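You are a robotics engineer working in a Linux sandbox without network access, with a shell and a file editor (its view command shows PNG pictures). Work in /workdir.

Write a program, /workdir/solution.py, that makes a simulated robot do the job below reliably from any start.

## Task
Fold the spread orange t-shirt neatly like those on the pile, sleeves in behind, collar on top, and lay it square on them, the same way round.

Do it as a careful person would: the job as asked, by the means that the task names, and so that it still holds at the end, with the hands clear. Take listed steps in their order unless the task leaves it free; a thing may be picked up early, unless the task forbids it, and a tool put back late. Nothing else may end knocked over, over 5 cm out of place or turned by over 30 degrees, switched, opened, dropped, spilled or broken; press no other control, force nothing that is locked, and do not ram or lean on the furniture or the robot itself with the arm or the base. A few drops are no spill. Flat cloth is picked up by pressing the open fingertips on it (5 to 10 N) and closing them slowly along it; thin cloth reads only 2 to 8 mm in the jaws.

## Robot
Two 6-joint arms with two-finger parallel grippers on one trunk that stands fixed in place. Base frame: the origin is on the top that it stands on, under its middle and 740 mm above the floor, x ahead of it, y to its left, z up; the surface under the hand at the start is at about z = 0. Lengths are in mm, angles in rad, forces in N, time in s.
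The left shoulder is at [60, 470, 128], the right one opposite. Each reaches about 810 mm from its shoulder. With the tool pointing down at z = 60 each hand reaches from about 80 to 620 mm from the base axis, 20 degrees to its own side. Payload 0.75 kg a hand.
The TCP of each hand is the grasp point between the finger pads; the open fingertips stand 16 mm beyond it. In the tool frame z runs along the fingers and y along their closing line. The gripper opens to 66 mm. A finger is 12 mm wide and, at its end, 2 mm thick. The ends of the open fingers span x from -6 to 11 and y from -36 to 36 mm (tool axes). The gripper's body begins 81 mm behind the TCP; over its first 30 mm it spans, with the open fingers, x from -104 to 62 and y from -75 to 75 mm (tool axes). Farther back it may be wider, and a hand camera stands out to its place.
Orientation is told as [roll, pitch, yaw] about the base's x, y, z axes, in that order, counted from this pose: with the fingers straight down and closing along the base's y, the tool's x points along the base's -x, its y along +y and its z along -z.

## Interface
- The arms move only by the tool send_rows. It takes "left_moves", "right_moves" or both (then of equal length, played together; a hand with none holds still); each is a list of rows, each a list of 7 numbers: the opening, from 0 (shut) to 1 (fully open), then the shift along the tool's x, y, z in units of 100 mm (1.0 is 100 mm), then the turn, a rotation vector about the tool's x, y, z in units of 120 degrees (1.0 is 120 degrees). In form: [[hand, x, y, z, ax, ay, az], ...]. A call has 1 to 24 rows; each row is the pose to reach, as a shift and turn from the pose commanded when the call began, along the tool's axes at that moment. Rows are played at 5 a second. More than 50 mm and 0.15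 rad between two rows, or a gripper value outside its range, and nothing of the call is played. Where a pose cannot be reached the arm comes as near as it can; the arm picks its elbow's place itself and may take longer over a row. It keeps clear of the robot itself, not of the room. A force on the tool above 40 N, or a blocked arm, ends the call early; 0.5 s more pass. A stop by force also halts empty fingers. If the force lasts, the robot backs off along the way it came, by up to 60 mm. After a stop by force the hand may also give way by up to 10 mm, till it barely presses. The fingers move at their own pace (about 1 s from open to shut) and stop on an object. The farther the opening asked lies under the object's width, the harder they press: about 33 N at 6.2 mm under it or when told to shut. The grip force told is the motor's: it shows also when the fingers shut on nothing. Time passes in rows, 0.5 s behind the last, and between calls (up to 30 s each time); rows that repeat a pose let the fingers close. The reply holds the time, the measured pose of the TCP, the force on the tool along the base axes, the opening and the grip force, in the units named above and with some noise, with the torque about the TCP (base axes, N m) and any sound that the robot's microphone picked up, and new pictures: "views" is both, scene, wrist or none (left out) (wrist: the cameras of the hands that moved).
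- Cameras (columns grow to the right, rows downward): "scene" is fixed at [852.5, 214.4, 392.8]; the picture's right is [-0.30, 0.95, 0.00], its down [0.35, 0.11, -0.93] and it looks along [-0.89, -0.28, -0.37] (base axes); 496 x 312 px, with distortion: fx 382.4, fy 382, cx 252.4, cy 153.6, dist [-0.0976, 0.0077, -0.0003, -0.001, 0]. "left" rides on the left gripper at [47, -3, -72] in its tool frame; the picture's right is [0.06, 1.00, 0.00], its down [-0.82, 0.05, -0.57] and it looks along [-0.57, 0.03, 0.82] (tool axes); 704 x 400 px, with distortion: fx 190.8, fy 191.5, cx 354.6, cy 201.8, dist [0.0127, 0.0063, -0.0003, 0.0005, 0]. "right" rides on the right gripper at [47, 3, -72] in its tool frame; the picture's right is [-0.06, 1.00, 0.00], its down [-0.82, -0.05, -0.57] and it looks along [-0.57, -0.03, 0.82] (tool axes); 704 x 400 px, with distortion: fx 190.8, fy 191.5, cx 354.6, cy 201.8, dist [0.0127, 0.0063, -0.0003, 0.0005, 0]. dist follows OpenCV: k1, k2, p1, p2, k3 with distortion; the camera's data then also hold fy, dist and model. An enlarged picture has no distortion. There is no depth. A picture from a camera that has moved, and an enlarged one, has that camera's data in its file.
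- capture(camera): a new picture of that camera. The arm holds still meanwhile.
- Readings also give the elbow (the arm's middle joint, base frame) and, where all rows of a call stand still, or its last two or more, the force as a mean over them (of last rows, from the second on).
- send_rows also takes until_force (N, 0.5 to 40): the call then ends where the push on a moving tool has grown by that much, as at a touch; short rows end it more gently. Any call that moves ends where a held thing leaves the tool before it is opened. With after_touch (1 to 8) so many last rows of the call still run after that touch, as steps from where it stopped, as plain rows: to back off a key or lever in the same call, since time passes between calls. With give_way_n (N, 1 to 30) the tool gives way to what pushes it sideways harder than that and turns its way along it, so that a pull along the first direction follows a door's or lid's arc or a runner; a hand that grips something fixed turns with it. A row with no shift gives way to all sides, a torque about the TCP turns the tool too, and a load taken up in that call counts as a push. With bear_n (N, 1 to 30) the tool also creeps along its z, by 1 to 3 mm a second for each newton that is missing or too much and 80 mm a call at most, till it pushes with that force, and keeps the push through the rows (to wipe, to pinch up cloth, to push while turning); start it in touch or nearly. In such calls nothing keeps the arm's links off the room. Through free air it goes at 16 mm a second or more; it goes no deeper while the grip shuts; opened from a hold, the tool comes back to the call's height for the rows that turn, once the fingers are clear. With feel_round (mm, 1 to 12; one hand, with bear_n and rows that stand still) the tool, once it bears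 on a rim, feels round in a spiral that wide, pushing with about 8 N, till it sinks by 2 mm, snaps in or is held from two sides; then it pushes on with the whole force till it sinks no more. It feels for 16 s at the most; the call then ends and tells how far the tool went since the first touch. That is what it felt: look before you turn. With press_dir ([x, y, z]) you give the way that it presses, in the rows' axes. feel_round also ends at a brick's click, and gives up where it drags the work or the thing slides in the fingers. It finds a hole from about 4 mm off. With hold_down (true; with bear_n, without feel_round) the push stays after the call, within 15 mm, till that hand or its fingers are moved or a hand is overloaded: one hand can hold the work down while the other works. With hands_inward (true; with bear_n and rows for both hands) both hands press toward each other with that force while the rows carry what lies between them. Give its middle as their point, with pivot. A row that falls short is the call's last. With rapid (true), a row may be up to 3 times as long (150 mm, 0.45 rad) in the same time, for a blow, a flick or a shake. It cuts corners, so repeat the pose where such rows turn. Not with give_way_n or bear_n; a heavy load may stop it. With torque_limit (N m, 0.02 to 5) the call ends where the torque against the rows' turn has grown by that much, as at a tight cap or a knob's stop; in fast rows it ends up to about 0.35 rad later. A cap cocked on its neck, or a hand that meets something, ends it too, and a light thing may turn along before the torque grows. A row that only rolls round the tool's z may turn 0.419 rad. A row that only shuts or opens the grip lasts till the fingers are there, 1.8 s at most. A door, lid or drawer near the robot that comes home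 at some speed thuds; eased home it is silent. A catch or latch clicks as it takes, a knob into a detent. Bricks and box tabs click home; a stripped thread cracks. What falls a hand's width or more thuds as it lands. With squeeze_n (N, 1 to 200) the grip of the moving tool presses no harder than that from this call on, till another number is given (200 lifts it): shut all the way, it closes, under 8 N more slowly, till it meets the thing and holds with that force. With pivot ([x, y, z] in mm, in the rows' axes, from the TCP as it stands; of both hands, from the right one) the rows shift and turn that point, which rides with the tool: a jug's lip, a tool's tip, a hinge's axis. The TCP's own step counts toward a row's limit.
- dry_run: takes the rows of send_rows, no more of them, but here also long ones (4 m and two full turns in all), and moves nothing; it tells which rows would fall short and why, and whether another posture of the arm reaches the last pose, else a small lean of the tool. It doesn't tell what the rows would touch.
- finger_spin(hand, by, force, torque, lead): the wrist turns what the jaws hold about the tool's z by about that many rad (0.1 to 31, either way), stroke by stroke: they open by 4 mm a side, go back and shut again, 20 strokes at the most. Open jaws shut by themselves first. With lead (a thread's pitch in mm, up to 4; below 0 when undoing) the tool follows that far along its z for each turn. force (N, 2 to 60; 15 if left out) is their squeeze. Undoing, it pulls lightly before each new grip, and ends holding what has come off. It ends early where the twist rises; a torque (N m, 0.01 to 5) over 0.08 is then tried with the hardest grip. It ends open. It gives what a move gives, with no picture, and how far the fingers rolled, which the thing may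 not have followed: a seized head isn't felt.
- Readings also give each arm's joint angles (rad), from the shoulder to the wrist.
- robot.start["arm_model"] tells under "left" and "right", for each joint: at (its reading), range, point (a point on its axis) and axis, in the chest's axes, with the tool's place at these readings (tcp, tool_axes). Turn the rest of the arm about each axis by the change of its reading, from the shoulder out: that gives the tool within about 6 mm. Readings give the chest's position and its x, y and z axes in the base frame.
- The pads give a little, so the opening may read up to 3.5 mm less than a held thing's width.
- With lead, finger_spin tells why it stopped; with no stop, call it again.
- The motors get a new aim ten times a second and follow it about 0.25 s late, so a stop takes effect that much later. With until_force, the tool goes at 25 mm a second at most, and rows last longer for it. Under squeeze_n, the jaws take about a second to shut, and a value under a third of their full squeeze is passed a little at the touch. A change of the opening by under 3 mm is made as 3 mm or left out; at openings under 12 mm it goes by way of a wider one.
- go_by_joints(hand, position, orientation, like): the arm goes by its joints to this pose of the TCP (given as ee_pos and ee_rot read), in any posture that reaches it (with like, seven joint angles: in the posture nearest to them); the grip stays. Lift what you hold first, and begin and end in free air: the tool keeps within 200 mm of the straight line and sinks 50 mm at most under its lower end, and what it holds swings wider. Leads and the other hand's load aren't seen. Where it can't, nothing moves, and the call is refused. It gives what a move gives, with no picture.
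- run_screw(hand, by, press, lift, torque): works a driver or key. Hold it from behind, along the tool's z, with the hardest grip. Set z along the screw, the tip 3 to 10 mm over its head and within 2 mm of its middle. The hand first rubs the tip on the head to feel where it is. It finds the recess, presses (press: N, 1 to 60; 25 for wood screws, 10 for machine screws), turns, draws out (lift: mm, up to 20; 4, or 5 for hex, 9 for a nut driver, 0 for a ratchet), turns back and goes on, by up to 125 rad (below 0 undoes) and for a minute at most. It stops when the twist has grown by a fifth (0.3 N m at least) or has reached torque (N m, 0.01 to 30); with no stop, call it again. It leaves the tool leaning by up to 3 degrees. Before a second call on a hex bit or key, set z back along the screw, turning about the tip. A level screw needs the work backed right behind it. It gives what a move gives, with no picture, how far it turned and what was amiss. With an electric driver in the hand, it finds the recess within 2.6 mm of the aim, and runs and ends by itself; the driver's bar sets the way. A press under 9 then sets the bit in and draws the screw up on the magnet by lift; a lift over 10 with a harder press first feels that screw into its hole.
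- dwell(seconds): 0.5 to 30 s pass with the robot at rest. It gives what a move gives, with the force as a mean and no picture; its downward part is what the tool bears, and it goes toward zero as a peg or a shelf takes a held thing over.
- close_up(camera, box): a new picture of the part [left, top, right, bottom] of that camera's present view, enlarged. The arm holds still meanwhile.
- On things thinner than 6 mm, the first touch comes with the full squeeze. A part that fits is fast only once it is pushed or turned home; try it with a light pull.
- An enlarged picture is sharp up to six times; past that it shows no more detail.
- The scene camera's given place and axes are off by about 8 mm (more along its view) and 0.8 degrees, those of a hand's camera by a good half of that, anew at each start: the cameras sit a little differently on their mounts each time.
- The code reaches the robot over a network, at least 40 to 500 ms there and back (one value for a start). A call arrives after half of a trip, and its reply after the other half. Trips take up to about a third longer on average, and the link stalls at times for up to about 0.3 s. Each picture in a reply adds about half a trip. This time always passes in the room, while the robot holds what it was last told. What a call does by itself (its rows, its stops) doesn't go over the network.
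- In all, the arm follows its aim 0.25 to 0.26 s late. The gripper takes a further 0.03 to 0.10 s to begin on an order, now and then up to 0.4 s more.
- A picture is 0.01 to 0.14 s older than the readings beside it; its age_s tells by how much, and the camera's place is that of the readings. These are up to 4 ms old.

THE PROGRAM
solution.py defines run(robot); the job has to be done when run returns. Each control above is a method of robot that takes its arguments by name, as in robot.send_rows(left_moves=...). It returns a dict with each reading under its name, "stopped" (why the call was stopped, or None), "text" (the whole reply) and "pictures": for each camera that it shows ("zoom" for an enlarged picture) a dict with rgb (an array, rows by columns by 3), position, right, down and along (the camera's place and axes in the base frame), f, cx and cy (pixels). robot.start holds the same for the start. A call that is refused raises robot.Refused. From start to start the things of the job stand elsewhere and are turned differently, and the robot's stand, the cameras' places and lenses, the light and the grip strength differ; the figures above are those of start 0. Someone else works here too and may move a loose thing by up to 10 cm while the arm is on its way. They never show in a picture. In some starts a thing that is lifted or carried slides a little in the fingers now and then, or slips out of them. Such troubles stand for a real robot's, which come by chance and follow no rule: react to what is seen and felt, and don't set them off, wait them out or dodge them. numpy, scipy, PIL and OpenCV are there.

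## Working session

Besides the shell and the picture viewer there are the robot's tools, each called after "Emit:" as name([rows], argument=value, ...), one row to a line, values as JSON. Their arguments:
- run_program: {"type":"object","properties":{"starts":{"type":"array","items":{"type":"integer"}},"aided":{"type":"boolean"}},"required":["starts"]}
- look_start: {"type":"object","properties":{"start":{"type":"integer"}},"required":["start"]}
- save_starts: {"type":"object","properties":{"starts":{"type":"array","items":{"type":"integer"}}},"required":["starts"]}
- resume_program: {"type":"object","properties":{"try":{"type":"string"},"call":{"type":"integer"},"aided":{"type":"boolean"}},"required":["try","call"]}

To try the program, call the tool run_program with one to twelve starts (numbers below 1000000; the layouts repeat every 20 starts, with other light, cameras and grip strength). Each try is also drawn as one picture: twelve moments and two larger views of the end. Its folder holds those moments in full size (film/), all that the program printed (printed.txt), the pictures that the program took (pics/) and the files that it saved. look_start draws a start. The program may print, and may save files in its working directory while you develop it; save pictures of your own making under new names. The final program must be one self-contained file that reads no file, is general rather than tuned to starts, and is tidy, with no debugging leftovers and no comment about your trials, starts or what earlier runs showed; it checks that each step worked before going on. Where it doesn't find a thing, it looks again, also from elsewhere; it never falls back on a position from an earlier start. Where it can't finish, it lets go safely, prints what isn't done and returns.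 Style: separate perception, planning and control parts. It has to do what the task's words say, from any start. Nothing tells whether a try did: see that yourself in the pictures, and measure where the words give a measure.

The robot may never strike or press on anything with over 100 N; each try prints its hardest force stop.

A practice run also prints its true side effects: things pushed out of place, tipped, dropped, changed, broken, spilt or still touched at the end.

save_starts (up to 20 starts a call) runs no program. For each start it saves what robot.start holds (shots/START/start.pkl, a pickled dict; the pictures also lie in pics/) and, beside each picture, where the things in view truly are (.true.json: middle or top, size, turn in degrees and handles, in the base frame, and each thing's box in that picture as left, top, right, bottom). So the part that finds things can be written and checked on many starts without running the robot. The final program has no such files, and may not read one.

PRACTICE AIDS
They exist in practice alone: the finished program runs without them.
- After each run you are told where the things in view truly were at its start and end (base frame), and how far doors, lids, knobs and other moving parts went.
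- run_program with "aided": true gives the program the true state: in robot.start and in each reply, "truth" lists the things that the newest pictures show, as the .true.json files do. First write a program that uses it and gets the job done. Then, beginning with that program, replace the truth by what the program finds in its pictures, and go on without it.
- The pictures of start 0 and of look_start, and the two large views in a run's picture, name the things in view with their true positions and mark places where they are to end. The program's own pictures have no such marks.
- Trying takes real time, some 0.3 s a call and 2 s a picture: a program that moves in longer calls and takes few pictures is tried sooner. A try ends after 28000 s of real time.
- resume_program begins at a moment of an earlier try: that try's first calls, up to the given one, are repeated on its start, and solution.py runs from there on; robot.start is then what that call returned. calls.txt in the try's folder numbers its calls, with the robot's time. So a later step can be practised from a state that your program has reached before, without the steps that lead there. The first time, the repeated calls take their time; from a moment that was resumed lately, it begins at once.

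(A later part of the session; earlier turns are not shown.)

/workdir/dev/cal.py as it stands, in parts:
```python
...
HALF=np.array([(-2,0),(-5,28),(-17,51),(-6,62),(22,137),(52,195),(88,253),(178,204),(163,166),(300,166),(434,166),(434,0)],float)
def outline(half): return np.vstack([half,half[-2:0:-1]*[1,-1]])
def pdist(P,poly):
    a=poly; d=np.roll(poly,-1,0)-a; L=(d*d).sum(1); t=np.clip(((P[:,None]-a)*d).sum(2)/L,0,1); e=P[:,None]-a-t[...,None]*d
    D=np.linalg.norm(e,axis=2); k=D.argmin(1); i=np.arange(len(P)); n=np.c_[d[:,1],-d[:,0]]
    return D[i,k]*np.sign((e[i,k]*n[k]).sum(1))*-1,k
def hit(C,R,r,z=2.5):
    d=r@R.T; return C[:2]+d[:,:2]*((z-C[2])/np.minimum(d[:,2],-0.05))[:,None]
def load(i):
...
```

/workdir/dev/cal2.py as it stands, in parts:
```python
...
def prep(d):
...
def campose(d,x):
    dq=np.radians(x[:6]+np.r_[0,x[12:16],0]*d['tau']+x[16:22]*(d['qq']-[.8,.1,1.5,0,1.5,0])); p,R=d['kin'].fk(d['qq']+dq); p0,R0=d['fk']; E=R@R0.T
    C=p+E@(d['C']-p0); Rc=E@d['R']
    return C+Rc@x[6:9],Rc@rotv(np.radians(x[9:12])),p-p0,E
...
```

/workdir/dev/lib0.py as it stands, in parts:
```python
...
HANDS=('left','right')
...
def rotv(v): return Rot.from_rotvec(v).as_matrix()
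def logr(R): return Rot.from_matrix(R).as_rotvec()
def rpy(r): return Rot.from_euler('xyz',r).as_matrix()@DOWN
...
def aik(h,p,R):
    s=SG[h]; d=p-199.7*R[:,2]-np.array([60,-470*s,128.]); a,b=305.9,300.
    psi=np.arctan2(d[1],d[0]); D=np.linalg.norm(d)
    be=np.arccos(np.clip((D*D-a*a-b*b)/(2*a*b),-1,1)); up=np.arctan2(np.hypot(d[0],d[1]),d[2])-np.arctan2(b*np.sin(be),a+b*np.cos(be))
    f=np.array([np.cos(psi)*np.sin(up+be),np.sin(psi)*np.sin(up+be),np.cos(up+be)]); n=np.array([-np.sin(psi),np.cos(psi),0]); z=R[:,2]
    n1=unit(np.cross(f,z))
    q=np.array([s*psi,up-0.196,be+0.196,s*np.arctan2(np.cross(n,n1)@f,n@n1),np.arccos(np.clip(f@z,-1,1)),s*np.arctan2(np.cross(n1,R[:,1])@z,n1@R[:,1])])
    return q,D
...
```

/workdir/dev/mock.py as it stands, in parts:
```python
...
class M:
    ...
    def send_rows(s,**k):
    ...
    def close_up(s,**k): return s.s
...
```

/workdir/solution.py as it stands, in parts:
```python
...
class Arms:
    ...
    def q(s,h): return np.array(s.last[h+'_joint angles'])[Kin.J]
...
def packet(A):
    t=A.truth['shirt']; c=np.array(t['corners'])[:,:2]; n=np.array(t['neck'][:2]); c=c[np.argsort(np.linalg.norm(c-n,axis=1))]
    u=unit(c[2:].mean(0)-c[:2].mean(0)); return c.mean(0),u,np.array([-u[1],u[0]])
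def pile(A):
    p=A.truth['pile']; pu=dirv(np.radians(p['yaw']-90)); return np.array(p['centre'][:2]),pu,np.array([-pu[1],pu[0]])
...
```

```bash
cd /workdir; cat > dev/cal3.py <<'E'
import sys; sys.path.insert(0,'dev')
from cal2 import *
H0=HALF.copy(); H0=np.insert(H0,9,(220,163),0); H0=np.insert(H0,11,(370,166),0)
for i in(16,6,2,5,7,13):
    D,(n,M)=load(i)
    for d in D: prep(d)
    V={h:[d for k,d in enumerate([d for d in D if d['h']==h]) if len(d['r'])>20 and k not in(4,6,8,10,16)] for h in HANDS}
    sh=np.full(H0.shape,10.); sh[0,1]=sh[-1,1]=.01; sh[6]=sh[-2]=0.3
    x=np.zeros(44+H0.size)
    def res(x): return np.concatenate([pdist((hit(*campose(d,x[22*j:22*j+22])[:2],d['r'][::2])-n)@M,outline(H0+x[44:].reshape(-1,2)))[0] for j,h in enumerate(HANDS) for d in V[h]])
    for N in(12,16):
        s1=np.r_[[3]*6,[4]*3,[.5]*3,[1]*4,[1]*6]; s1[N:]=0; sd=np.r_[s1,s1,sh.ravel()]; m=sd>0
        def full(y): z=np.zeros(len(sd)); z[m]=y; return z
        for fs in((20,5,1.5) if N==12 else (1.5,)): s=least_squares(lambda y:np.r_[res(full(y)),y/sd[m]],x[m],loss='cauchy',f_scale=fs,max_nfev=10,x_scale=sd[m]); x=full(s.x)
        r=np.abs(res(x))
        for j in(0,22): print(i,N,'res %.2f %.2f'%(np.median(r),np.percentile(r,85)),x[j:j+6],x[j+6:j+9],x[j+9:j+12],x[j+12:j+16].round(2).tolist())
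    print((H0+x[44:].reshape(-1,2)).round(0).astype(int).tolist())
E
time python3 dev/cal3.py
```

```text
16 12 res 0.41 1.18 [ 0.2  0.6 -0.5 -0.3 -2.1  0.4] [ 2.4 -1.6 -6.3] [-0.2 -0.2 -0.6] [0.0, 0.0, 0.0, 0.0]
16 12 res 0.41 1.18 [-0.9  0.7 -0.8  2.  -0.8 -0.9] [-9.4  3.3  3.1] [0.1 0.1 0. ] [0.0, 0.0, 0.0, 0.0]
16 16 res 0.39 0.99 [ 0.2  0.2  0.5 -0.2 -1.9  0.3] [ 1.8 -2.3 -4.3] [-0.1 -0.1 -0.7] [0.01, -0.29, 1.33, 0.5]
16 16 res 0.39 0.99 [-0.9  0.5  0.   2.  -1.  -0.8] [-9.   3.9  2.8] [ 0.2  0.  -0. ] [0.01, -0.18, -0.33, -0.13]
[[7, 0], [4, 27], [-9, 54], [4, 70], [38, 154], [67, 207], [102, 264], [197, 205], [181, 168], [219, 167], [300, 167], [371, 167], [444, 166], [443, 0]]
6 12 res 0.47 1.38 [ 1.6  0.5 -0.5 -3.9 -1.5  3.5] [ 3.5 -3.7 -0.9] [-0.3 -0.  -0.1] [0.0, 0.0, 0.0, 0.0]
6 12 res 0.47 1.38 [-0.8  1.  -1.1  0.7  1.6 -1.7] [-5.7 -3.5  4.6] [-0.1 -0.3 -0.1] [0.0, 0.0, 0.0, 0.0]
6 16 res 0.42 1.20 [ 1.7 -0.  -0.4 -3.9 -1.4  3.5] [ 2.4 -4.2 -0.2] [-0.3  0.1 -0.1] [0.06, 0.03, 0.61, 0.29]
6 16 res 0.42 1.20 [-0.8  1.4  0.3  0.8  1.8 -1.6] [-5.4 -3.8  4.1] [-0.2 -0.3 -0.2] [-0.04, -0.46, -0.55, -0.14]
[[1, 0], [-3, 31], [-16, 53], [-3, 70], [31, 154], [59, 205], [97, 265], [192, 204], [174, 168], [220, 168], [300, 167], [437, 167], [445, 256], [431, 0]]
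2 12 res 0.41 1.31 [-0.3  0.5 -0.4  0.9 -1.2 -1.4] [-2.6 -0.4 -4.7] [ 0.  -0.2 -0.1] [0.0, 0.0, 0.0, 0.0]
2 12 res 0.41 1.31 [ 0.4  0.7 -0.6 -0.7 -1.6  2.4] [ 6.6 -5.9 -9.2] [-0.7 -0.8 -0.2] [0.0, 0.0, 0.0, 0.0]
2 16 res 0.38 1.27 [-0.3  0.   0.5  1.  -1.1 -1.5] [-3.1 -1.3 -3.1] [ 0.1 -0.2 -0.1] [0.01, -0.22, 1.0, 0.46]
2 16 res 0.38 1.27 [ 0.4  0.1 -0.2 -0.7 -1.5  2.3] [ 6.9 -6.4 -6.6] [-0.5 -0.9 -0.2] [0.02, -0.05, 1.07, 0.45]
[[4, 0], [0, 30], [-12, 53], [0, 67], [36, 157], [86, 248], [102, 262], [197, 205], [177, 167], [217, 167], [300, 167], [369, 167], [442, 166], [440, 0]]
5 12 res 0.44 0.99 [ 0.8  0.2  0.2 -1.9 -0.8 -1.6] [ 7.2  3.9 -0.5] [ 0.3 -0.2  0. ] [0.0, 0.0, 0.0, 0.0]
5 12 res 0.44 0.99 [-0.8  0.2 -0.1  2.4  0.4 -2.4] [-2.2  9.8  0.2] [-0.1  0.   0. ] [0.0, 0.0, 0.0, 0.0]
5 16 res 0.35 0.93 [ 0.9  0.2 -0.4 -1.9 -0.6 -1.6] [7.1 3.2 0.3] [ 0.2 -0.1 -0. ] [-0.01, 0.12, 0.69, -0.02]
5 16 res 0.35 0.93 [-0.8  0.4 -0.7  2.4  0.4 -2.4] [-2.   9.4 -0.1] [-0.2  0.  -0. ] [-0.01, 0.14, 0.19, -0.41]
[[0, 0], [-4, 28], [-16, 54], [-4, 67], [31, 153], [58, 205], [95, 263], [189, 204], [173, 167], [218, 167], [299, 167], [371, 166], [437, 166], [435, 0]]
7 12 res 0.45 1.14 [ 0.3  0.6 -0.  -1.  -1.6  0.6] [ 2.2 -3.4 -8.1] [-0.1 -0.1 -0.2] [0.0, 0.0, 0.0, 0.0]
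7 12 res 0.45 1.14 [ 0.1  0.5 -0.5 -0.1 -0.7 -1.9] [ 2.8  4.6 -7.9] [ 0.7 -0.  -0.1] [0.0, 0.0, 0.0, 0.0]
7 16 res 0.36 1.06 [ 0.4  0.   1.3 -0.9 -1.3  0.5] [ 1.5 -4.2 -6.4] [-0.1  0.  -0.2] [0.05, -0.36, 0.99, 0.32]
7 16 res 0.36 1.06 [ 0.   1.  -1.2  0.1 -0.2 -2. ] [ 2.4  1.5 -7. ] [ 0.4  0.  -0.1] [-0.04, 0.04, 1.75, -0.3]
[[3, 0], [0, 28], [-13, 54], [-1, 68], [34, 155], [63, 209], [98, 264], [193, 204], [176, 167], [221, 166], [300, 166], [370, 166], [438, 166], [438, 0]]
13 12 res 0.42 1.10 [ 0.   0.   0.6  0.3 -2.9  0.4] [-4.7 -1.3 -0.2] [-0.1 -0.4 -0.2] [0.0, 0.0, 0.0, 0.0]
13 12 res 0.42 1.10 [ 0.5  0.4 -0.4 -2.  -0.8 -1.1] [0.7 0.5 2. ] [ 0.7 -0.1 -0.1] [0.0, 0.0, 0.0, 0.0]
13 16 res 0.38 1.00 [ 0.1 -0.4  0.4  0.3 -2.7  0.4] [-4.9 -2.2  1.1] [-0.1 -0.4 -0.3] [0.06, 0.05, 0.68, 0.21]
13 16 res 0.38 1.00 [ 0.7  1.1 -1.6 -2.1 -0.6 -0.9] [ 0.3 -0.1  0.3] [ 0.4 -0.1 -0. ] [-0.04, 0.21, -0.62, -0.23]
[[4, 0], [0, 30], [-12, 54], [0, 68], [35, 153], [65, 209], [100, 264], [194, 204], [178, 168], [217, 167], [300, 167], [370, 166], [440, 166], [440, 0]]
real	1m40.531s
user	1m52.049s
sys	0m0.892s
```

```bash
cd /workdir; cat > dev/t.py <<'E'
import pickle,glob,numpy as np
np.set_printoptions(precision=1,suppress=True,linewidth=200)
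for f in sorted(glob.glob('runs/009*/log.pkl')):
    L=pickle.load(open(f,'rb')); rows=[]
    for e in L:
        if e['kw'].get('bear_n') and 0: break
    
import sys; sys.path.insert(0,'dev')
from lib0 import *
for i in(2,5,6,7,13,16):
    D=pickle.load(open(f'runs/016_start{i}/cal.pkl','rb'))['D']
    for h in HANDS:
        V=[d for d in D if d['h']==h]; S=[];E=[]
        for a,b in zip(V,V[1:]):
            (p0,R0),(p1,R1)=a['cmd'],b['cmd']; qc=aik(h,p1,R1)[0]; qm=aik(h,p0*.15+p1*.85,R0@rotv(.85*logr(R0.T@R1)))[0]
            S.append(qc-qm); E.append(aik(h,np.array(b['p']),rpy(b['rot']))[0]-qc)
        S=np.array(S);E=np.array(E)*1000; o=[]
        for j in range(6):
            m=np.abs(S[:,j])>0.008; A=np.c_[-np.sign(S[m,j]),np.ones(m.sum())]; x=np.linalg.lstsq(A,E[m,j],rcond=None)[0]; o.append('%5.1f %5.1f (%3.1f)'%(*x,(E[m,j]-A@x).std()))
        print('%2d'%i,h[0],' |'.join(o))
E
python3 dev/t.py; python3 -c "
import pickle;s=pickle.load(open('/workdir/shots/3/start.pkl','rb'));print(list(s));print(s['text'][-300:])"; grep -h '>>' runs/0*/printed.txt | cut -c1-220 | sed 's/[0-9.]\+/N/g' | sort | uniq -c | sort -rn | head -20
```

```text
 2 l   0.5   0.2 (5.0) |  9.7   0.8 (5.7) |  8.8   3.9 (5.9) |  6.6   2.5 (3.2) |  4.7  -1.1 (3.4) |  3.2  -0.8 (5.7)
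 2 r   1.0  -2.3 (4.6) | 11.6  -1.5 (3.6) | 12.0   6.4 (5.2) |  7.2   2.4 (3.3) |  5.8  -2.2 (3.5) |  3.7  -1.7 (4.4)
 5 l   0.6  -1.0 (1.7) | 10.9   3.3 (4.6) | 12.2   2.1 (7.7) |  4.8  -1.7 (2.7) |  4.8  -1.0 (6.3) |  3.8  -0.7 (3.6)
 5 r  -1.3  -2.8 (3.1) | 10.6   0.5 (5.4) |  6.8   4.2 (10.6) |  2.5   1.7 (3.9) |  4.8  -2.6 (8.0) |  3.0  -0.8 (4.7)
 6 l   2.6  -1.1 (2.3) | 10.3   1.4 (3.1) | 10.7   3.3 (4.8) |  5.3   0.3 (3.8) |  5.0  -2.6 (4.8) |  4.4  -1.1 (3.2)
 6 r  -0.0  -1.5 (3.2) | 12.2   0.6 (3.8) | 10.2   4.9 (5.7) |  5.7   2.7 (4.4) |  6.1  -2.3 (5.5) |  4.3  -0.9 (5.3)
 7 l   2.2  -2.6 (3.2) |  8.9   3.0 (5.2) |  8.0   0.9 (5.4) |  6.0   0.9 (3.1) |  4.5  -0.2 (4.3) |  4.0  -4.0 (4.4)
 7 r  -1.4  -2.1 (4.2) | 13.2  -5.7 (3.5) | 15.1  10.4 (7.0) |  3.9   2.6 (4.5) |  9.0  -4.5 (6.2) |  3.8  -2.4 (5.6)
13 l   1.2   1.0 (3.4) | 10.5   0.8 (2.9) |  8.7   6.3 (4.0) |  4.9  -7.7 (4.1) |  3.8  -3.5 (4.2) |  2.1   3.2 (4.0)
13 r   0.3  -2.4 (2.8) | 11.4  -3.6 (4.7) | 10.9   9.0 (6.9) |  5.1   1.0 (4.5) |  4.9  -3.4 (4.4) |  3.5  -2.3 (3.8)
16 l   1.1   0.4 (3.7) | 10.9   3.0 (3.3) |  8.8   0.9 (4.5) |  4.4  -1.0 (3.4) |  5.4  -0.2 (4.5) |  2.0   1.9 (5.3)
16 r   0.1  -3.6 (4.3) | 12.1  -3.7 (5.7) | 13.5  12.8 (10.4) |  5.0   6.9 (4.7) |  5.9  -5.7 (7.0) |  4.8  -3.7 (5.1)
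['stopped', 'text', 't', 'left_ee_pos', 'left_ee_rot', 'left_force', 'left_wrist_torque', 'left_finger_gap', 'left_finger_force', 'left_joint angles', 'left_elbow', 'right_ee_pos', 'right_ee_rot', 'right_force', 'right_wrist_torque', 'right_finger_gap', 'right_finger_force', 'right_joint angles', 'right_elbow', 'chest position', 'chest axes', 'pictures', 'arm_model']
, 0.2, 0.9]
right_wrist_torque: [0.01, -0.03, 0.01]
right_finger_gap: 65.9
right_finger_force: 0.0
right_joint angles: [1.105, 0.606, 0.0, 0.75, 0.002, 1.803, 1.101]
right_elbow: [159.0, -274.0, 341.1]
chest position: [-0.1, 0.1, 128.1]
chest axes: [[1.0, 0.0, 0.0], [0.0, 1.0, 0.0], [0.0, 0.0, 1.0]]
     16    >> stops so far: N, the hardest at N N
      5    >> left hand out of reach, approached as far as the arm can: row N (row N: joint N at its end (N is at the shoulder); short by N mm and N rad)
      4    >> right hand out of reach, approached as far as the arm can: row N (row N: joint N at its end (N is at the shoulder); short by N mm and N rad)
      2    >> stopped in row N (right hand): the force on the tool passed its limit at N N (the readings are from after the stop); the commanded pose is now the measured one
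      2    >> left hand out of reach, approached as far as the arm can: row N (row N: the arm is stretched; short by N mm and N rad)
      1    >> right hand out of reach, approached as far as the arm can: row N (row N: the arm would meet the robot's body; short by N mm and N rad)
      1    >> right hand out of reach, approached as far as the arm can: row N (row N: the arm is stretched; short by N mm and N rad)
      1    >> left hand out of reach, approached as far as the arm can: row N (row N: the arm would meet the robot's body; short by N mm and N rad)
```

```bash
cd /workdir; cat > dev/main.py <<'E'
"""Fold the spread t-shirt like those on the pile and lay it square on them.

The shirt lies back up. It is slid round so that both hands reach each side, the sides
and sleeves are folded in, and the collar half is folded over the hem half. The packet,
now face up, is slid beside the pile and drawn onto it by its side.

Lengths are in mm, angles in rad and places in the base frame.
"""
from collections import namedtuple

import cv2
import numpy as np
from scipy.ndimage import map_coordinates
from scipy.optimize import least_squares
from scipy.spatial.transform import Rotation

SIDE = {"left": 1, "right": -1}
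UP = np.array([0.0, 0.0, 1.0])
FINGERS_DOWN = np.diag([-1.0, 1.0, -1.0])
TCP_TO_TIP = 16.0
FULL_OPENING = 66.0


class Trouble(Exception):
    """A step did not work out."""


# ======================================================================== geometry

def turn_by(vector):
    return cv2.Rodrigues(np.asarray(vector, float))[0]


def turn_between(a, b):
    """Rotation vector, in the axes a, that turns them into the axes b."""
    return Rotation.from_matrix(a.T @ b).as_rotvec()


def wrap(angle):
    return (angle + np.pi) % (2 * np.pi) - np.pi


def heading(direction):
    return np.arctan2(direction[1], direction[0])


def at_height(xy, z=0.0):
    return np.array([xy[0], xy[1], z], float)


def tool_axes(yaw, pitch=0.0, lean=(0.0, 0.0)):
    """Fingers down, pitched about their closing line, then leant to point toward `lean`."""
    return (turn_by([lean[1], -lean[0], 0]) @ turn_by(yaw * UP) @ FINGERS_DOWN
            @ turn_by([0, -pitch, 0]))


class Pose(namedtuple("Pose", "tip axes")):
    """The point between the fingertips, and the tool's axes as columns."""

    def shifted(self, by):
        return Pose(self.tip + by, self.axes)

    def toward(self, other, share):
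        return Pose(self.tip + share * (other.tip - self.tip),
                    self.axes @ turn_by(share * turn_between(self.axes, other.axes)))

    def rows_to(self, other, step):
        shift = other.tip - self.tip - TCP_TO_TIP * (other.axes - self.axes)[:, 2]
        turn = turn_between(self.axes, other.axes)
        return 1 + int(max(np.linalg.norm(shift) / step, np.linalg.norm(turn) * 330 / step))


class Frame:
    """A shirt's place on the table: u runs from the neck to the hem, v across."""

    def __init__(self, origin, angle):
        self.origin, self.angle = np.asarray(origin, float), angle
        self.u = np.array([np.cos(angle), np.sin(angle)])
        self.v = np.array([-self.u[1], self.u[0]])

    @classmethod
    def placing(cls, local, point, angle):
        """The frame at this angle that has its point `local` at `point`."""
        return cls(point - cls((0, 0), angle).world(local), angle)

    def world(self, local):
        return self.origin + np.asarray(local, float) @ np.array([self.u, self.v])

    def local(self, world):
        return (np.asarray(world, float) - self.origin) @ np.array([self.u, self.v]).T


class Arm:
    """One arm's kinematics, with the errors of its joint readings and camera mount."""

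    USUAL_ERRORS = np.r_[np.radians([0, 0.5, -0.35, 0, -0.7, 0]), np.zeros(6)]
    ERROR_SPREAD = np.r_[np.radians([0.8, 0.4, 0.5, 2, 1.6, 2]), [5] * 3, np.radians([0.5] * 3)]

    def __init__(self, model, chest):
        self.shoulder, elbow, wrist = np.array(model["point"])[[1, 3, 5]] + chest
        self.upper = np.linalg.norm(elbow - self.shoulder)
        self.fore = np.linalg.norm(wrist - elbow)
        self.hand = np.linalg.norm(np.array(model["tcp"]) + chest - wrist) + TCP_TO_TIP
        self.errors = self.USUAL_ERRORS

    def forward(self, joints):
        waist, shoulder, elbow, roll, bend, spin = joints
        upper = turn_by(waist * UP) @ turn_by([0, shoulder, 0])
        fore = upper @ turn_by([0, elbow, 0])
        axes = fore @ turn_by(roll * UP) @ turn_by([0, bend, 0]) @ turn_by(spin * UP)
        return Pose(self.shoulder + (self.upper * upper + self.fore * fore + self.hand * axes) @ UP, axes)

    def inverse(self, pose):
        wrist = pose.tip - self.hand * pose.axes[:, 2] - self.shoulder
        a, b = self.upper, self.fore
        elbow = np.arccos(np.clip((wrist @ wrist - a * a - b * b) / (2 * a * b), -1, 1))
        shoulder = (np.arctan2(np.hypot(*wrist[:2]), wrist[2])
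                    - np.arctan2(b * np.sin(elbow), a + b * np.cos(elbow)))
        rest = (turn_by(heading(wrist) * UP) @ turn_by([0, shoulder + elbow, 0])).T @ pose.axes
        return np.array([heading(wrist), shoulder, elbow, heading(rest[:, 2]),
                         np.arccos(np.clip(rest[2, 2], -1, 1)), np.arctan2(rest[2, 1], -rest[2, 0])])

    def reaches(self, pose):
        """Whether the pose keeps off the joints' ends, a stretched arm and a straight wrist."""
        _, shoulder, elbow, roll, bend, spin = self.inverse(pose) - self.errors[:6]
        return (shoulder < 1.36 and 0.4 < elbow < 2.8 and 0.25 < bend < 2.12
                and max(abs(roll), abs(spin)) < 2.95)


# ====================================================================== perception

# Proportions of half a t-shirt: neck, collar, shoulder, sleeve, armpit and hem.
HALF_SHIRT = np.array([(0, 0), (-4, 29), (-16, 54), (-4, 68), (31, 154), (96, 264),
                       (190, 204), (173, 167), (436, 166), (436, 0)], float)
# Where the fingers hide a hand camera's view, in tangents of the viewing angle.
SHUT_FINGERS = [(-0.2, -0.3), (0.2, -0.3), (0.65, -0.04), (1.1, 0.04), (1.3, 1.2),
                (-1.3, 1.2), (-1.1, 0.04), (-0.65, -0.04)]
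OPEN_FINGERS = [(-0.5, -0.33), (0.5, -0.33), (2, -0.2), (2, 1.2), (-2, 1.2), (-2, -0.2)]
MAP_CORNER, MAP_SIZE = np.array([-60.0, -600.0]), np.array([800.0, 1200.0])


class Shape(namedtuple("Shape", "half folded width length height")):
    """A shirt with the sides in `folded` (-1, 1) turned in to `width`, cut to `length`."""

    @property
    def top(self):
        return self.half[:, 0].min()

    @property
    def middle(self):
        return np.array([self.top + self.length / 2, 0])

    def outline(self):
        end, edge = self.top + self.length, self.width / 2
        shoulder = np.interp(edge, self.half[3:6, 1], self.half[3:6, 0])
        spread = np.vstack([self.half[:-2], (end, self.half[-2, 1])])
        folded = np.vstack([self.half[:4], (shoulder, edge), (end, edge)])
        first, second = (folded if side in self.folded else spread for side in (1, -1))
        return np.vstack([first, second[:0:-1] * [1, -1]])


class Garment(namedtuple("Garment", "shape frame contour")):
    """A shirt or a pile as seen: the fitted shape, its place and the real contour in it."""

    @property
    def centre(self):
        return self.frame.world(self.shape.middle)

    def side_at(self, u, side):
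        """How far the cloth reaches to one side at this distance from the neck."""
        away = np.abs(self.contour[:, 0] - u)
        return np.max(side * self.contour[away < away.min() + 8, 1])

    def misfit(self):
        """How far the contour strays from the fitted shape."""
        return np.percentile(np.abs(outline_distance(self.contour, self.shape.outline())), 98)


class View:
    """A hand camera's picture, sorted into orange cloth (1), table (-1) and unknown (0)."""

    def __init__(self, arm, reading, picture, shut):
        self.arm, self.joints = arm, arm.inverse(reading)
        self.mount = Pose(reading.axes.T @ (picture["position"] - reading.tip),
                          reading.axes.T @ np.array([picture[k] for k in ("right", "down", "along")]).T)
        self.focus = np.array([picture["f"], picture.get("fy", picture["f"])])
        self.centre = np.array([picture["cx"], picture["cy"]])
        self.lens = np.array(picture.get("dist", np.zeros(5)), float)

        rgb = cv2.GaussianBlur(np.asarray(picture["rgb"], np.float32), (0, 0), 0.8)
        red, green, blue = rgb.transpose(2, 0, 1)
        warmth = (red - 0.75 * green - 0.25 * blue) / (rgb.max(axis=2) + 12)
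        # Colours pale as they get brighter, so the limits close in on grey.
        cloth = warmth > np.interp(green, [100, 200, 230, 255], [0.22, 0.10, 0.06, 0.01])
        table = warmth < np.interp(green, [170, 255], [-0.03, -0.003])
        self.kind = cloth.astype(np.float32) - table
        fingers = np.array(SHUT_FINGERS if shut else OPEN_FINGERS) * self.focus + self.centre
        cv2.fillPoly(self.kind, [fingers.astype(np.int32)], 0)
        edge, outward = self._edge_pixels(warmth)
        self.edge_rays = self._rays(np.vstack([edge, edge + outward]))

    def _edge_pixels(self, warmth):
        """Pixels where cloth meets table, and the way toward the table at each."""
        steps = np.arange(-4, 4.1, 0.5)
        found = [np.zeros((0, 4))]
        for line in cv2.findContours((warmth > 0).astype(np.uint8), cv2.RETR_LIST, cv2.CHAIN_APPROX_NONE)[0]:
            if len(line) < 40:
                continue
            line = line[:, 0].astype(float)
            along = (np.roll(line, -4, axis=0) - np.roll(line, 4, axis=0))[::4]
            outward = along[:, ::-1] * [-1, 1] / (np.linalg.norm(along, axis=1, keepdims=True) + 1e-9)
            across = (line[::4, None] + outward[:, None] * steps[:, None]).transpose(2, 0, 1)[::-1]
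            kind = map_coordinates(self.kind, across, order=0)
            profile = map_coordinates(warmth, across, order=1, mode="nearest")
            inside, outside = profile[:, :3].mean(1, keepdims=True), profile[:, -3:].mean(1, keepdims=True)
            share = np.clip((profile - outside) / np.maximum(inside - outside, 1e-6), 0, 1)
            edge = line[::4] + outward * (share.sum(1, keepdims=True) - len(steps) / 2) / 2
            found.append(np.c_[edge, outward][(kind[:, 1] > 0) & (kind[:, -2] < 0)])
        return np.hsplit(np.vstack(found), 2)

    def _stretch(self, tangents):
        square = np.minimum((tangents ** 2).sum(axis=-1, keepdims=True), 8)
        return 1 + self.lens[0] * square + self.lens[1] * square ** 2

    def _rays(self, pixels):
        seen = tangents = (pixels - self.centre) / self.focus
        for _ in range(12):
            tangents = seen / self._stretch(tangents)
        return np.c_[tangents, np.ones(len(pixels))]

    def camera(self):
        tool = self.arm.forward(self.joints + self.arm.errors[:6])
        return (tool.tip + tool.axes @ (self.mount.tip + self.arm.errors[6:9]),
                tool.axes @ turn_by(self.arm.errors[9:]) @ self.mount.axes)

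    def edges_at(self, z):
        """The cloth's edge points if they lie at height z, and their outward directions."""
        place, axes = self.camera()
        rays = self.edge_rays @ axes.T
        edge, beyond = np.vsplit(place[:2] + rays[:, :2] * (z - place[2]) / np.minimum(rays[:, 2:], -0.05), 2)
        return edge, (beyond - edge) / (np.linalg.norm(beyond - edge, axis=1, keepdims=True) + 1e-9)

    def map_at(self, z, cell):
        """What the picture shows of the level z, as a map indexed [y, x]."""
        place, axes = self.camera()
        x, y = np.meshgrid(*(np.arange(a, a + b, cell) for a, b in zip(MAP_CORNER, MAP_SIZE)))
        seen = (np.dstack([x, y, np.full_like(x, z)]) - place) @ axes
        tangents = seen[..., :2] / np.maximum(seen[..., 2:], 1)
        pixels = (tangents * self._stretch(tangents) * self.focus + self.centre).astype(np.float32)
        steep = np.hypot(x - place[0], y - place[1]) < 2 * (place[2] - z)
        return cv2.remap(self.kind, pixels, None, cv2.INTER_NEAREST) * steep


def outline_distance(points, outline, outward=None):
    """Distance of points outside (+) or inside (-) an outline, from sides facing their way."""
    sides = np.roll(outline, -1, axis=0) - outline
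    lengths = np.linalg.norm(sides, axis=1) + 1e-9
    along = sides / lengths[:, None]
    normals = along[:, ::-1] * [-1, 1]
    across = points @ normals.T - (outline * normals).sum(axis=1)
    ahead = points @ along.T - (outline * along).sum(axis=1)
    distance = np.hypot(across, ahead - np.clip(ahead, 0, lengths))
    if outward is not None:
        distance = distance + 200 * np.maximum(0.6 - outward @ normals.T, 0)
    nearest = np.arange(len(points)), distance.argmin(axis=1)
    return np.copysign(distance[nearest], across[nearest])


def edge_misses(views, shape, frame):
    """How far each edge ray passes from the garment, taken as a slab of the shape's height."""
    misses = []
    for z in {2.5, shape.height}:
        points, outward = (np.vstack(part) for part in zip(*(view.edges_at(z) for view in views)))
        misses.append(outline_distance(points, frame.world(shape.outline()), outward))
    return np.min(misses, axis=0)


def robust_fit(misses, count, scales):
    """Unknowns, each in units of its expected spread, that bring most misses to zero."""
    unknowns = np.zeros(count)
    for scale in scales:
        def cost(x):
            miss = misses(x)
            return np.r_[miss / np.sqrt(1 + (miss / scale) ** 2) / 2, x]
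        unknowns = least_squares(cost, unknowns, max_nfev=12, ftol=1e-4).x
    return unknowns


def search(views, shape, angles, near=None, cell=5.0):
    """The frame in which the shape best covers cloth with table round it, and a score up to 1."""
    seen = np.sign(sum(view.map_at(shape.height / 2, cell) for view in views)).astype(np.float32)
    outline = shape.outline() - shape.middle
    radius = int(np.linalg.norm(outline, axis=1).max() / cell) + 8
    rows, columns = np.indices(seen.shape)
    places = MAP_CORNER + cell * np.dstack([columns, rows])
    allowed = 1 if near is None else np.linalg.norm(places - near, axis=2) < 140
    best = (None, -np.inf)
    for angle in angles:
        inside = np.zeros((2 * radius + 1,) * 2, np.float32)
        cv2.fillPoly(inside, [np.rint(Frame((0, 0), angle).world(outline) / cell + radius).astype(np.int32)], 1)
        border = cv2.dilate(inside, cv2.getStructuringElement(cv2.MORPH_ELLIPSE, (13, 13))) - inside
        pattern = (inside / inside.sum() - border / border.sum()) / 2
        score = cv2.filter2D(seen, -1, pattern, borderType=cv2.BORDER_CONSTANT) * allowed
        if score.max() > best[1]:
            best = (Frame.placing(shape.middle, places.reshape(-1, 2)[score.argmax()], angle), score.max())
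    return best


def calibrate(views, arms, frame):
    """Fit the arms' errors and the spread shirt's outline to many views of it.

    Returns the shape, its frame and the share of each view's nearby edges that agree.
    """
    def apply(x):
        for arm, errors in zip(arms, x[:24].reshape(2, 12)):
            arm.errors = Arm.USUAL_ERRORS + errors * Arm.ERROR_SPREAD
        half = HALF_SHIRT * (1 + 0.04 * x[27:29])
        half[1:-1] += 2 * x[29:].reshape(-1, 2)
        return spread_shape(half), Frame(frame.origin + 40 * x[24:26], frame.angle + 0.15 * x[26])

    found = robust_fit(lambda x: edge_misses(views, *apply(x)), 25 + HALF_SHIRT.size, (50, 20, 6, 2))
    shape, frame = apply(found)
    misses = [np.abs(edge_misses([view], shape, frame)) for view in views]
    return shape, frame, np.array([(np.sum(m < 3) + 1) / (np.sum(m < 40) + 5) for m in misses])


def spread_shape(half):
    return Shape(half, (), 2 * half[-2, 1], np.ptp(half[:, 0]), 2.5)


def measure(views, shape, frame, give):
    """Fit a garment's place, letting its width, length and height give by about so much."""
    centre = frame.world(shape.middle)

    def apply(x):
        width, length, height = np.array(shape[2:]) + x[3:] * give
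        sized = shape._replace(width=width, length=length, height=height)
        return sized, Frame.placing(sized.middle, centre + 30 * x[:2], frame.angle + 0.15 * x[2])

    fitted = apply(robust_fit(lambda x: edge_misses(views, *apply(x)), 6, (25, 10)))
    return Garment(*fitted, contour_of(views, *fitted))


def contour_of(views, shape, frame, cell=2.0):
    """The border, in the frame, of the patch of cloth that lies there."""
    maps = np.array([view.map_at(shape.height / 2, cell) for view in views])
    cloth = ((maps.max(axis=0) > 0) & (maps.min(axis=0) >= 0)).astype(np.uint8)
    expected = np.zeros_like(cloth)
    cv2.fillPoly(expected, [np.rint((frame.world(shape.outline()) - MAP_CORNER) / cell).astype(np.int32)], 1)
    cloth |= expected & (maps.min(axis=0) >= 0)
    cloth = cv2.morphologyEx(cloth, cv2.MORPH_OPEN, np.ones((3, 3), np.uint8))
    patches = cv2.connectedComponents(cloth, connectivity=4)[1]
    overlap = np.bincount(patches[(expected & cloth) > 0], minlength=1)
    if not overlap.any():
        raise Trouble("no cloth is seen where it should lie")
    border = cv2.findContours((patches == overlap.argmax()).astype(np.uint8),
                              cv2.RETR_EXTERNAL, cv2.CHAIN_APPROX_NONE)[0][0]
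    return frame.local(MAP_CORNER + cell * border[:, 0])


def still_there(views, garment):
    """Whether close views show cloth and table where they were seen before."""
    cell = 4.0
    before = np.zeros(np.ceil(MAP_SIZE[::-1] / cell).astype(int), np.uint8)
    cv2.fillPoly(before, [np.rint((garment.frame.world(garment.contour) - MAP_CORNER) / cell).astype(np.int32)], 1)
    depth = cell * (cv2.distanceTransform(before, cv2.DIST_L2, 3) - cv2.distanceTransform(1 - before, cv2.DIST_L2, 3))
    band = (np.abs(depth) > 10) & (np.abs(depth) < 26)
    votes = np.concatenate([(view.map_at(garment.shape.height / 2, cell) * depth)[band] for view in views])
    return np.sum(votes < 0) <= 10 + 0.1 * np.count_nonzero(votes)


# ======================================================================== planning

ACROSS_AT, ACROSS = np.array([325.0, 55.0]), -np.pi / 2
LENGTHWISE_AT, LENGTHWISE = np.array([380.0, 0.0]), np.pi
ROLL = 29.0          # cloth that the bend of the last fold takes up
PILE_GAP = 55.0      # room for a finger between the packet and the pile
DRAW_SLACK = 18.0    # how far a pinched side gives before the packet follows

# How a fold is made: opening and force of the pinch, least pitch of the tools, height
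# of the arc against its half width, lean and height at its end, how far the hands pull
# apart, and how far the opened fingers then stroke on.
FoldStyle = namedtuple("FoldStyle", "opening force pitch arch lean height spread stroke")
SIDE_FOLD = FoldStyle(43, 5, 0.0, 0.7, 0.95, 22, 0, 30)
HALF_FOLD = FoldStyle(43, 8, 0.5, 0.6, 0.7, 28, 3, 30)

# One hand's part in moving cloth: where it comes down open and where it has shut, the
# poses that carry the cloth, and those that leave it.
Carry = namedtuple("Carry", "touch shut path leave")


def least_pitch(arm, plan, start=0.0):
    """The smallest pitch with which the arm reaches every pose that plan(pitch) lists."""
    for pitch in np.arange(start, 0.95, 0.05):
        if all(arm.reaches(pose) for pose in plan(pitch)):
            return pitch
    raise Trouble("the cloth is out of the arms' reach")


def view_pose(arm, target, yaw, distance, pitch, lean=(0.0, 0.0)):
    """A pose from which the hand camera sees a point of the table above its fingers."""
    def plan(pitch):
        axes = tool_axes(yaw, pitch, lean)
        return [Pose(at_height(target) + axes @ [0.14 * distance - 47, 0, 88 - distance], axes)]
    return plan(least_pitch(arm, plan, pitch))[0]


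def overview(arms, target, turn=0.0):
    """Poses from which both hands look at a place from opposite sides."""
    return {hand: view_pose(arms[hand], target + [0, 50 * side], (turn - 1.5) * side, 430, 0.3)
            for hand, side in SIDE.items()}


def survey_poses(arms, centre):
    """Views of the spread shirt from postures that differ in every joint."""
    stations = [((-120, 130), 0.9, 260, 0.0, 0.0), ((0, 130), 0.0, 400, 0.1, 0.0),
                ((-60, 110), 1.5, 330, 0.3, 0.45), ((170, 140), 2.1, 260, 0.1, 0.0),
                ((-80, 120), 1.5, 280, 0.35, -0.45), ((0, 50), 1.5, 430, 0.3, 0.0)]
    return [{hand: view_pose(arms[hand], centre + [x, y * side], -yaw * side, distance, pitch, (lean, 0))
             for hand, side in SIDE.items()} for (x, y), yaw, distance, pitch, lean in stations]


def pile_poses(arms, hand, target):
    """Two views of the pile by the hand that reaches it, the other hand out of the way."""
    rest = {other: Pose(np.array([300.0, 250.0 * side, 200.0]), tool_axes(-side))
            for other, side in SIDE.items() if other != hand}
    side = SIDE[hand]
    return [{hand: view_pose(arms[hand], target, 0.0, 450, 0.2), **rest},
            {hand: view_pose(arms[hand], target, -1.5 * side, 400, -0.15, (0.1, 0))}]


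def plan_slide(arms, garment, contacts, centre, angle):
    """Paths for fingertips that press on the cloth and carry it along the table."""
    turn = np.clip(wrap(angle - garment.frame.angle), -1.8, 1.8)
    between = np.mean(list(contacts.values()), axis=0)

    def pose(hand, share, pitch):
        frame = Frame.placing(garment.shape.middle, garment.centre + share * (centre - garment.centre),
                              garment.frame.angle + share * turn)
        taut = contacts[hand] + 0.025 * min(1, 6 * share) * (contacts[hand] - between)
        return Pose(at_height(frame.world(taut)), tool_axes((share - 0.5) * turn - SIDE[hand] * np.pi / 4, pitch))

    count = max(4, *(pose(hand, 0, 0).rows_to(pose(hand, 1, 0), 26) for hand in contacts))

    def path(hand, pitch):
        return [pose(hand, share, pitch) for share in np.linspace(0, 1, count + 1)]

    pitch = max(least_pitch(arms[hand], lambda p: [q.shifted(z * UP) for q in path(hand, p) for z in (-15, 70)])
                for hand in contacts)
    return {hand: path(hand, pitch) for hand in contacts}


def plan_fold(arms, grips, out, style):
    """Turn a flap over against the direction `out`. grips: hand -> (point held, its travel)."""
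    between = np.mean([point for point, _ in grips.values()], axis=0)

    def carry(hand, pitch):
        point, travel = grips[hand]
        apart = np.array([-out[1], out[0]])
        apart *= np.sign(apart @ (point - between))

        def pose(share):
            xy = point - out * travel * (1 - np.cos(np.pi * share)) / 2 + apart * style.spread * min(1, 4 * share)
            z = style.arch * travel / 2 * np.sin(np.pi * share) + style.height * share
            return Pose(at_height(xy, z), tool_axes(heading(-apart), pitch, out * style.lean * min(1, 1.2 * share)))

        stroked = pose(1).shifted(at_height(-out * style.stroke))
        return Carry(pose(0).shifted(at_height(out * style.opening / 2)), pose(0),
                     [pose(share) for share in np.linspace(0, 1, 16)[1:]],
                     [pose(1).toward(stroked, 0.5), stroked, stroked.shifted(25 * UP), stroked.shifted(60 * UP)])

    pitch = max(least_pitch(arms[hand], lambda p: poses_of(carry(hand, p)), style.pitch) for hand in grips)
    return {hand: carry(hand, pitch) for hand in grips}


def poses_of(carry):
    return [carry.touch.shifted(70 * UP), carry.touch.shifted(-15 * UP), *carry.path, *carry.leave]


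def plan_side_fold(arms, shirt, side, width):
    """The left hand takes the sleeve's end, the right hand the hem's corner."""
    sleeve_u, sleeve_v = shirt.contour[np.argmax(side * shirt.contour[:, 1])] * [1, side]
    hem_u = shirt.shape.top + shirt.shape.length - 35
    held = {"left": (sleeve_u + 8, sleeve_v - 48, 11), "right": (hem_u, shirt.side_at(hem_u, side) - 33, 1)}
    grips = {hand: (shirt.frame.world((u, side * v)), 2 * (v - width / 2 - ease)) for hand, (u, v, ease) in held.items()}
    return plan_fold(arms, grips, side * shirt.frame.v, SIDE_FOLD)


def plan_half_fold(arms, strip, length):
    """Both hands take the shoulders and lay them over the hem."""
    depth = 73
    u = strip.shape.top + depth
    travel = 2 * (length - depth) + ROLL
    grips = {hand: (strip.frame.world((u, -side * (strip.side_at(u, -side) - 22))), travel)
             for hand, side in SIDE.items()}
    return plan_fold(arms, grips, -strip.frame.u, HALF_FOLD)


def open_side(pile):
    """The direction from the pile to its long side that faces the middle of the table."""
    return pile.frame.v * np.sign(pile.frame.v @ (LENGTHWISE_AT - pile.centre))


def plan_draw(arms, hand, packet, pile, opening):
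    """Pinch the packet's side, lift it while the far side trails, and lay it on the pile."""
    back = open_side(pile)
    side = -np.sign(packet.frame.v @ back)
    held = packet.shape.middle + [0, side * (packet.side_at(packet.shape.middle[0], side) - 30)]
    start = packet.frame.world(held)
    end = pile.centre + Frame((0, 0), pile.frame.angle).world(held - packet.shape.middle) - DRAW_SLACK * back
    brink = pile.centre + 15 * back
    high, low = pile.shape.height + 100, pile.shape.height + 14
    yaw = heading(back) + SIDE[hand] * np.pi / 2

    def carry(pitch):
        def pose(xy, z, lean):
            return Pose(at_height(xy, z), tool_axes(yaw, pitch, lean * back))
        path = [pose(start - 15 * s * back, high * s, 0.15 * (1 - s)) for s in np.linspace(0, 1, 7)[1:]]
        path += [path[-1].toward(pose(brink, high, 0), s) for s in np.linspace(0, 1, 9)[1:]]
        path += [pose(brink + s * (end - brink), high + (low - high) * s ** 1.1, 0.3 * s)
                 for s in np.linspace(0, 1, 11)[1:]]
        return Carry(pose(start - back * opening / 2, 0, 0.15), pose(start, 0, 0.15), path,
                     [path[-1].shifted(at_height(-10 * k * back, 22 * k)) for k in (1, 2, 3)])

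    return {hand: carry(least_pitch(arms[hand], lambda p: poses_of(carry(p))))}


# ========================================================================= control

class Hands:
    """Moves the fingertips to true poses, allowing for the arms' errors and friction."""

    FRICTION_LAG = np.array([0.001, 0.011, 0.010, 0.005, 0.005, 0.0035])

    def __init__(self, robot):
        self.robot, self.reply = robot, robot.start
        chest = np.array(robot.start["chest position"])
        self.arms = {hand: Arm(robot.start["arm_model"][hand], chest) for hand in SIDE}
        self.command = {hand: self.reading(hand) for hand in SIDE}
        self.joints = {hand: self.arms[hand].inverse(self.command[hand]) for hand in SIDE}
        self.lag = {hand: np.zeros(6) for hand in SIDE}
        self.opening = {hand: self.gap(hand) for hand in SIDE}
        self.has_pressed = dict.fromkeys(SIDE, False)

    def reading(self, hand):
        axes = Rotation.from_euler("xyz", self.reply[hand + "_ee_rot"]).as_matrix() @ FINGERS_DOWN
        return Pose(self.reply[hand + "_ee_pos"] + TCP_TO_TIP * axes[:, 2], axes)

    def gap(self, hand):
        return self.reply[hand + "_finger_gap"]

    def holds(self, hand):
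        return self.gap(hand) > 0.9

    def pose(self, hand):
        """The true pose that the hand was last sent to."""
        return self.arms[hand].forward(self.joints[hand] + self.arms[hand].errors[:6])

    def _command_for(self, hand, pose):
        arm = self.arms[hand]
        joints = arm.inverse(pose) - arm.errors[:6]
        self.lag[hand] = np.clip(self.lag[hand] + (joints - self.joints[hand]) / 2,
                                 -self.FRICTION_LAG, self.FRICTION_LAG)
        self.joints[hand] = joints
        return arm.forward(joints + self.lag[hand])

    def follow(self, paths, openings=None, press=None, pictures=False):
        """Go through equally long lists of poses, with an opening for each step if given."""
        rows, last = [], self.command
        for k, poses in enumerate(zip(*paths.values())):
            step = {hand: self._command_for(hand, pose) for hand, pose in zip(paths, poses)}
            if openings is not None:
                self.opening.update(dict.fromkeys(paths, openings[k]))
            count = max(last[hand].rows_to(step[hand], 47) for hand in paths)
            rows += [{hand: (last[hand].toward(step[hand], (i + 1) / count), self.opening[hand]) for hand in paths}
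                     for i in range(count)]
            last = step
        for first in range(0, len(rows), 24):
            options = {"views": "wrist"} if pictures and first + 24 >= len(rows) else {}
            if press:
                down = np.mean([-self.command[hand].axes[2] for hand in paths], axis=0)
                options.update(bear_n=press, press_dir=down.tolist())
            self._send(rows[first:first + 24], options)
        for hand in paths:
            if not press:
                self._track_command(hand)
            self.has_pressed[hand] = bool(press)

    def _send(self, rows, options):
        for hand in rows[0]:
            begin = self.command[hand]
            options[hand + "_moves"] = [
                np.r_[np.clip(opening / FULL_OPENING, 0, 1),
                      (begin.axes.T @ (pose.tip - TCP_TO_TIP * pose.axes[:, 2] - begin.tip) + TCP_TO_TIP * UP) / 100,
                      turn_between(begin.axes, pose.axes) / np.radians(120)].tolist()
                for pose, opening in (row[hand] for row in rows)]
        self.reply = self.robot.send_rows(**options)
        cut_short = self.reply["stopped"] or "out of reach" in self.reply["text"]
        for hand, (pose, _) in rows[-1].items():
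            self.command[hand] = self.reading(hand) if cut_short else pose
            if cut_short:
                self.joints[hand] = self.arms[hand].inverse(self.command[hand])
        if cut_short:
            raise Trouble(f"a move was cut short ({self.reply['stopped'] or 'out of reach'})")

    def _track_command(self, hand):
        """Rows count from the robot's own command, which drifts, and sinks when it presses."""
        seen, meant = self.reading(hand), self.arms[hand].forward(self.joints[hand])
        trust = np.array([0.25, 0.25, 1.0 if self.has_pressed[hand] else 0.25])
        tip, axes = self.command[hand]
        self.command[hand] = Pose(tip + trust * (seen.tip - meant.tip),
                                  axes @ turn_by(0.25 * turn_between(meant.axes, seen.axes)))

    def move(self, goals, opening=None, step=38, pictures=False):
        starts = {hand: self.pose(hand) for hand in goals}
        count = max(starts[hand].rows_to(goals[hand], step) for hand in goals)
        shares = [(k + 1) / count for k in range(count)] + [1] * pictures
        self.follow({hand: [starts[hand].toward(goals[hand], s) for s in shares] for hand in goals},
                    None if opening is None else [opening] * len(shares), pictures=pictures)

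    def look(self, goals, opening=3.0):
        self.move(goals, opening, pictures=True)
        return [View(self.arms[hand], self.reading(hand), self.reply["pictures"][hand], self.gap(hand) < 10)
                for hand in goals]

    def press_down(self, poses, surface):
        """Bring the fingertips down onto cloth that is so thick when pressed."""
        self.move({hand: pose.shifted(surface * UP) for hand, pose in poses.items()}, step=18)

    def rise(self, which, by=60.0):
        self.move({hand: self.pose(hand).shifted(by * UP) for hand in which})

    def let_go(self):
        """Open the hands that are low over the table and lift them clear."""
        low = [hand for hand in SIDE if self.pose(hand).tip[2] < 160]
        if low:
            self.follow({hand: [self.pose(hand)] * 4 for hand in low}, [45] * 4)
            self.rise(low, 70)


class Job:
    """The steps of the job, each of them checked by a new look."""

    def __init__(self, robot):
        self.hands = Hands(robot)
        self.arms = self.hands.arms
        self.shirt = self.pile = None

    @property
    def pile_hand(self):
        return "left" if self.pile.centre[1] > 0 else "right"

    # ---- looking

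    def survey(self):
        """Find the spread shirt and use it to calibrate the arms and their cameras."""
        guess = spread_shape(HALF_SHIRT)
        for target in ([350, 60], [330, 150], [330, -60]):
            views = self.hands.look(overview(self.arms, np.array(target, float)))
            frame, score = search(views, guess, np.arange(-np.pi, np.pi, 0.1))
            if score < 0.3:
                continue
            for poses in survey_poses(self.arms, frame.world(guess.middle)):
                views += self.hands.look(poses)
            frame, _ = search(views, guess, np.arange(-np.pi, np.pi, 0.1))
            shape, frame, agreement = calibrate(views, list(self.arms.values()), frame)
            if np.sort(agreement)[1] > 0.6:
                self.shirt = Garment(shape, frame, contour_of(views, shape, frame))
                return
        raise Trouble("the spread shirt was not found")

    def find_pile(self):
        half, _, width, length, _ = self.shirt.shape
        guess = Shape(half, (-1, 1), 0.57 * width, length / 2, 40.0)
        views = []
        for x, y in ((400, 320), (250, 250), (450, 430)):
            views += self.hands.look({hand: view_pose(self.arms[hand], (x, y * side), 0.0, 450, 0.2)
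                                      for hand, side in SIDE.items()})
            frame, score = search(views, guess, np.arange(-np.pi, np.pi, 0.1))
            if score > 0.6:
                self.pile = Garment(guess, frame, guess.outline())
                views = self.views_of_pile()
                both_ways = [measure(views, guess, Frame.placing(guess.middle, self.pile.centre, frame.angle + turn),
                                     (20, 20, 20)) for turn in (0, np.pi)]
                self.pile = max(both_ways, key=lambda g: np.sum(np.abs(edge_misses(views, g.shape, g.frame)) < 3))
                return
        raise Trouble("the pile was not found")

    def views_of_pile(self):
        return [self.hands.look(poses)[0] for poses in pile_poses(self.arms, self.pile_hand, self.pile.centre)]

    def look_at_pile(self):
        for _ in range(3):
            views, before = self.views_of_pile(), self.pile
            frame, score = search(views, before.shape, before.frame.angle + np.arange(-0.6, 0.61, 0.1), before.centre)
            self.pile = measure(views, before.shape, frame, (0, 0, 0))
            if score > 0.6 and np.linalg.norm(self.pile.centre - before.centre) < 25:
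                return
        raise Trouble("the pile was lost from sight")

    def look_at_shirt(self, shape=None, frame=None):
        """Measure the shirt anew, expecting this shape near this frame."""
        shape, frame = shape or self.shirt.shape, frame or self.shirt.frame
        give = (15, 15, 0) if shape.folded else (0, 0, 0)
        for turn in (0.0, 0.3, -0.3):
            centre = frame.world(shape.middle)
            views = self.hands.look(overview(self.arms, centre, turn))
            frame, score = search(views, shape, frame.angle + np.arange(-0.6, 0.61, 0.1), centre)
            if score > 0.5 and np.linalg.norm(frame.world(shape.middle) - centre) < 50:
                self.shirt = measure(views, shape, frame, give)
                return
        raise Trouble("the shirt was lost from sight")

    # ---- handling

    def come_down(self, poses, opening):
        """Set the open fingertips on the shirt, unless it has been moved meanwhile."""
        above = {hand: pose.shifted(70 * UP) for hand, pose in poses.items()}
        if not still_there(self.hands.look(above, opening), self.shirt):
            return False
        self.hands.press_down(poses, 0.3 * self.shirt.shape.height)
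        return True

    def slide(self, contacts, centre, angle, within, within_angle, opening):
        """Slide the shirt over the table until it lies at this place and angle."""
        for tries_left in range(4, -1, -1):
            if (np.linalg.norm(self.shirt.centre - centre) < within
                    and abs(wrap(angle - self.shirt.frame.angle)) < within_angle):
                return
            if not tries_left:
                raise Trouble("the shirt does not slide into place")
            paths = plan_slide(self.arms, self.shirt, contacts, centre, angle)
            frame = self.shirt.frame
            if self.come_down({hand: path[0] for hand, path in paths.items()}, opening):
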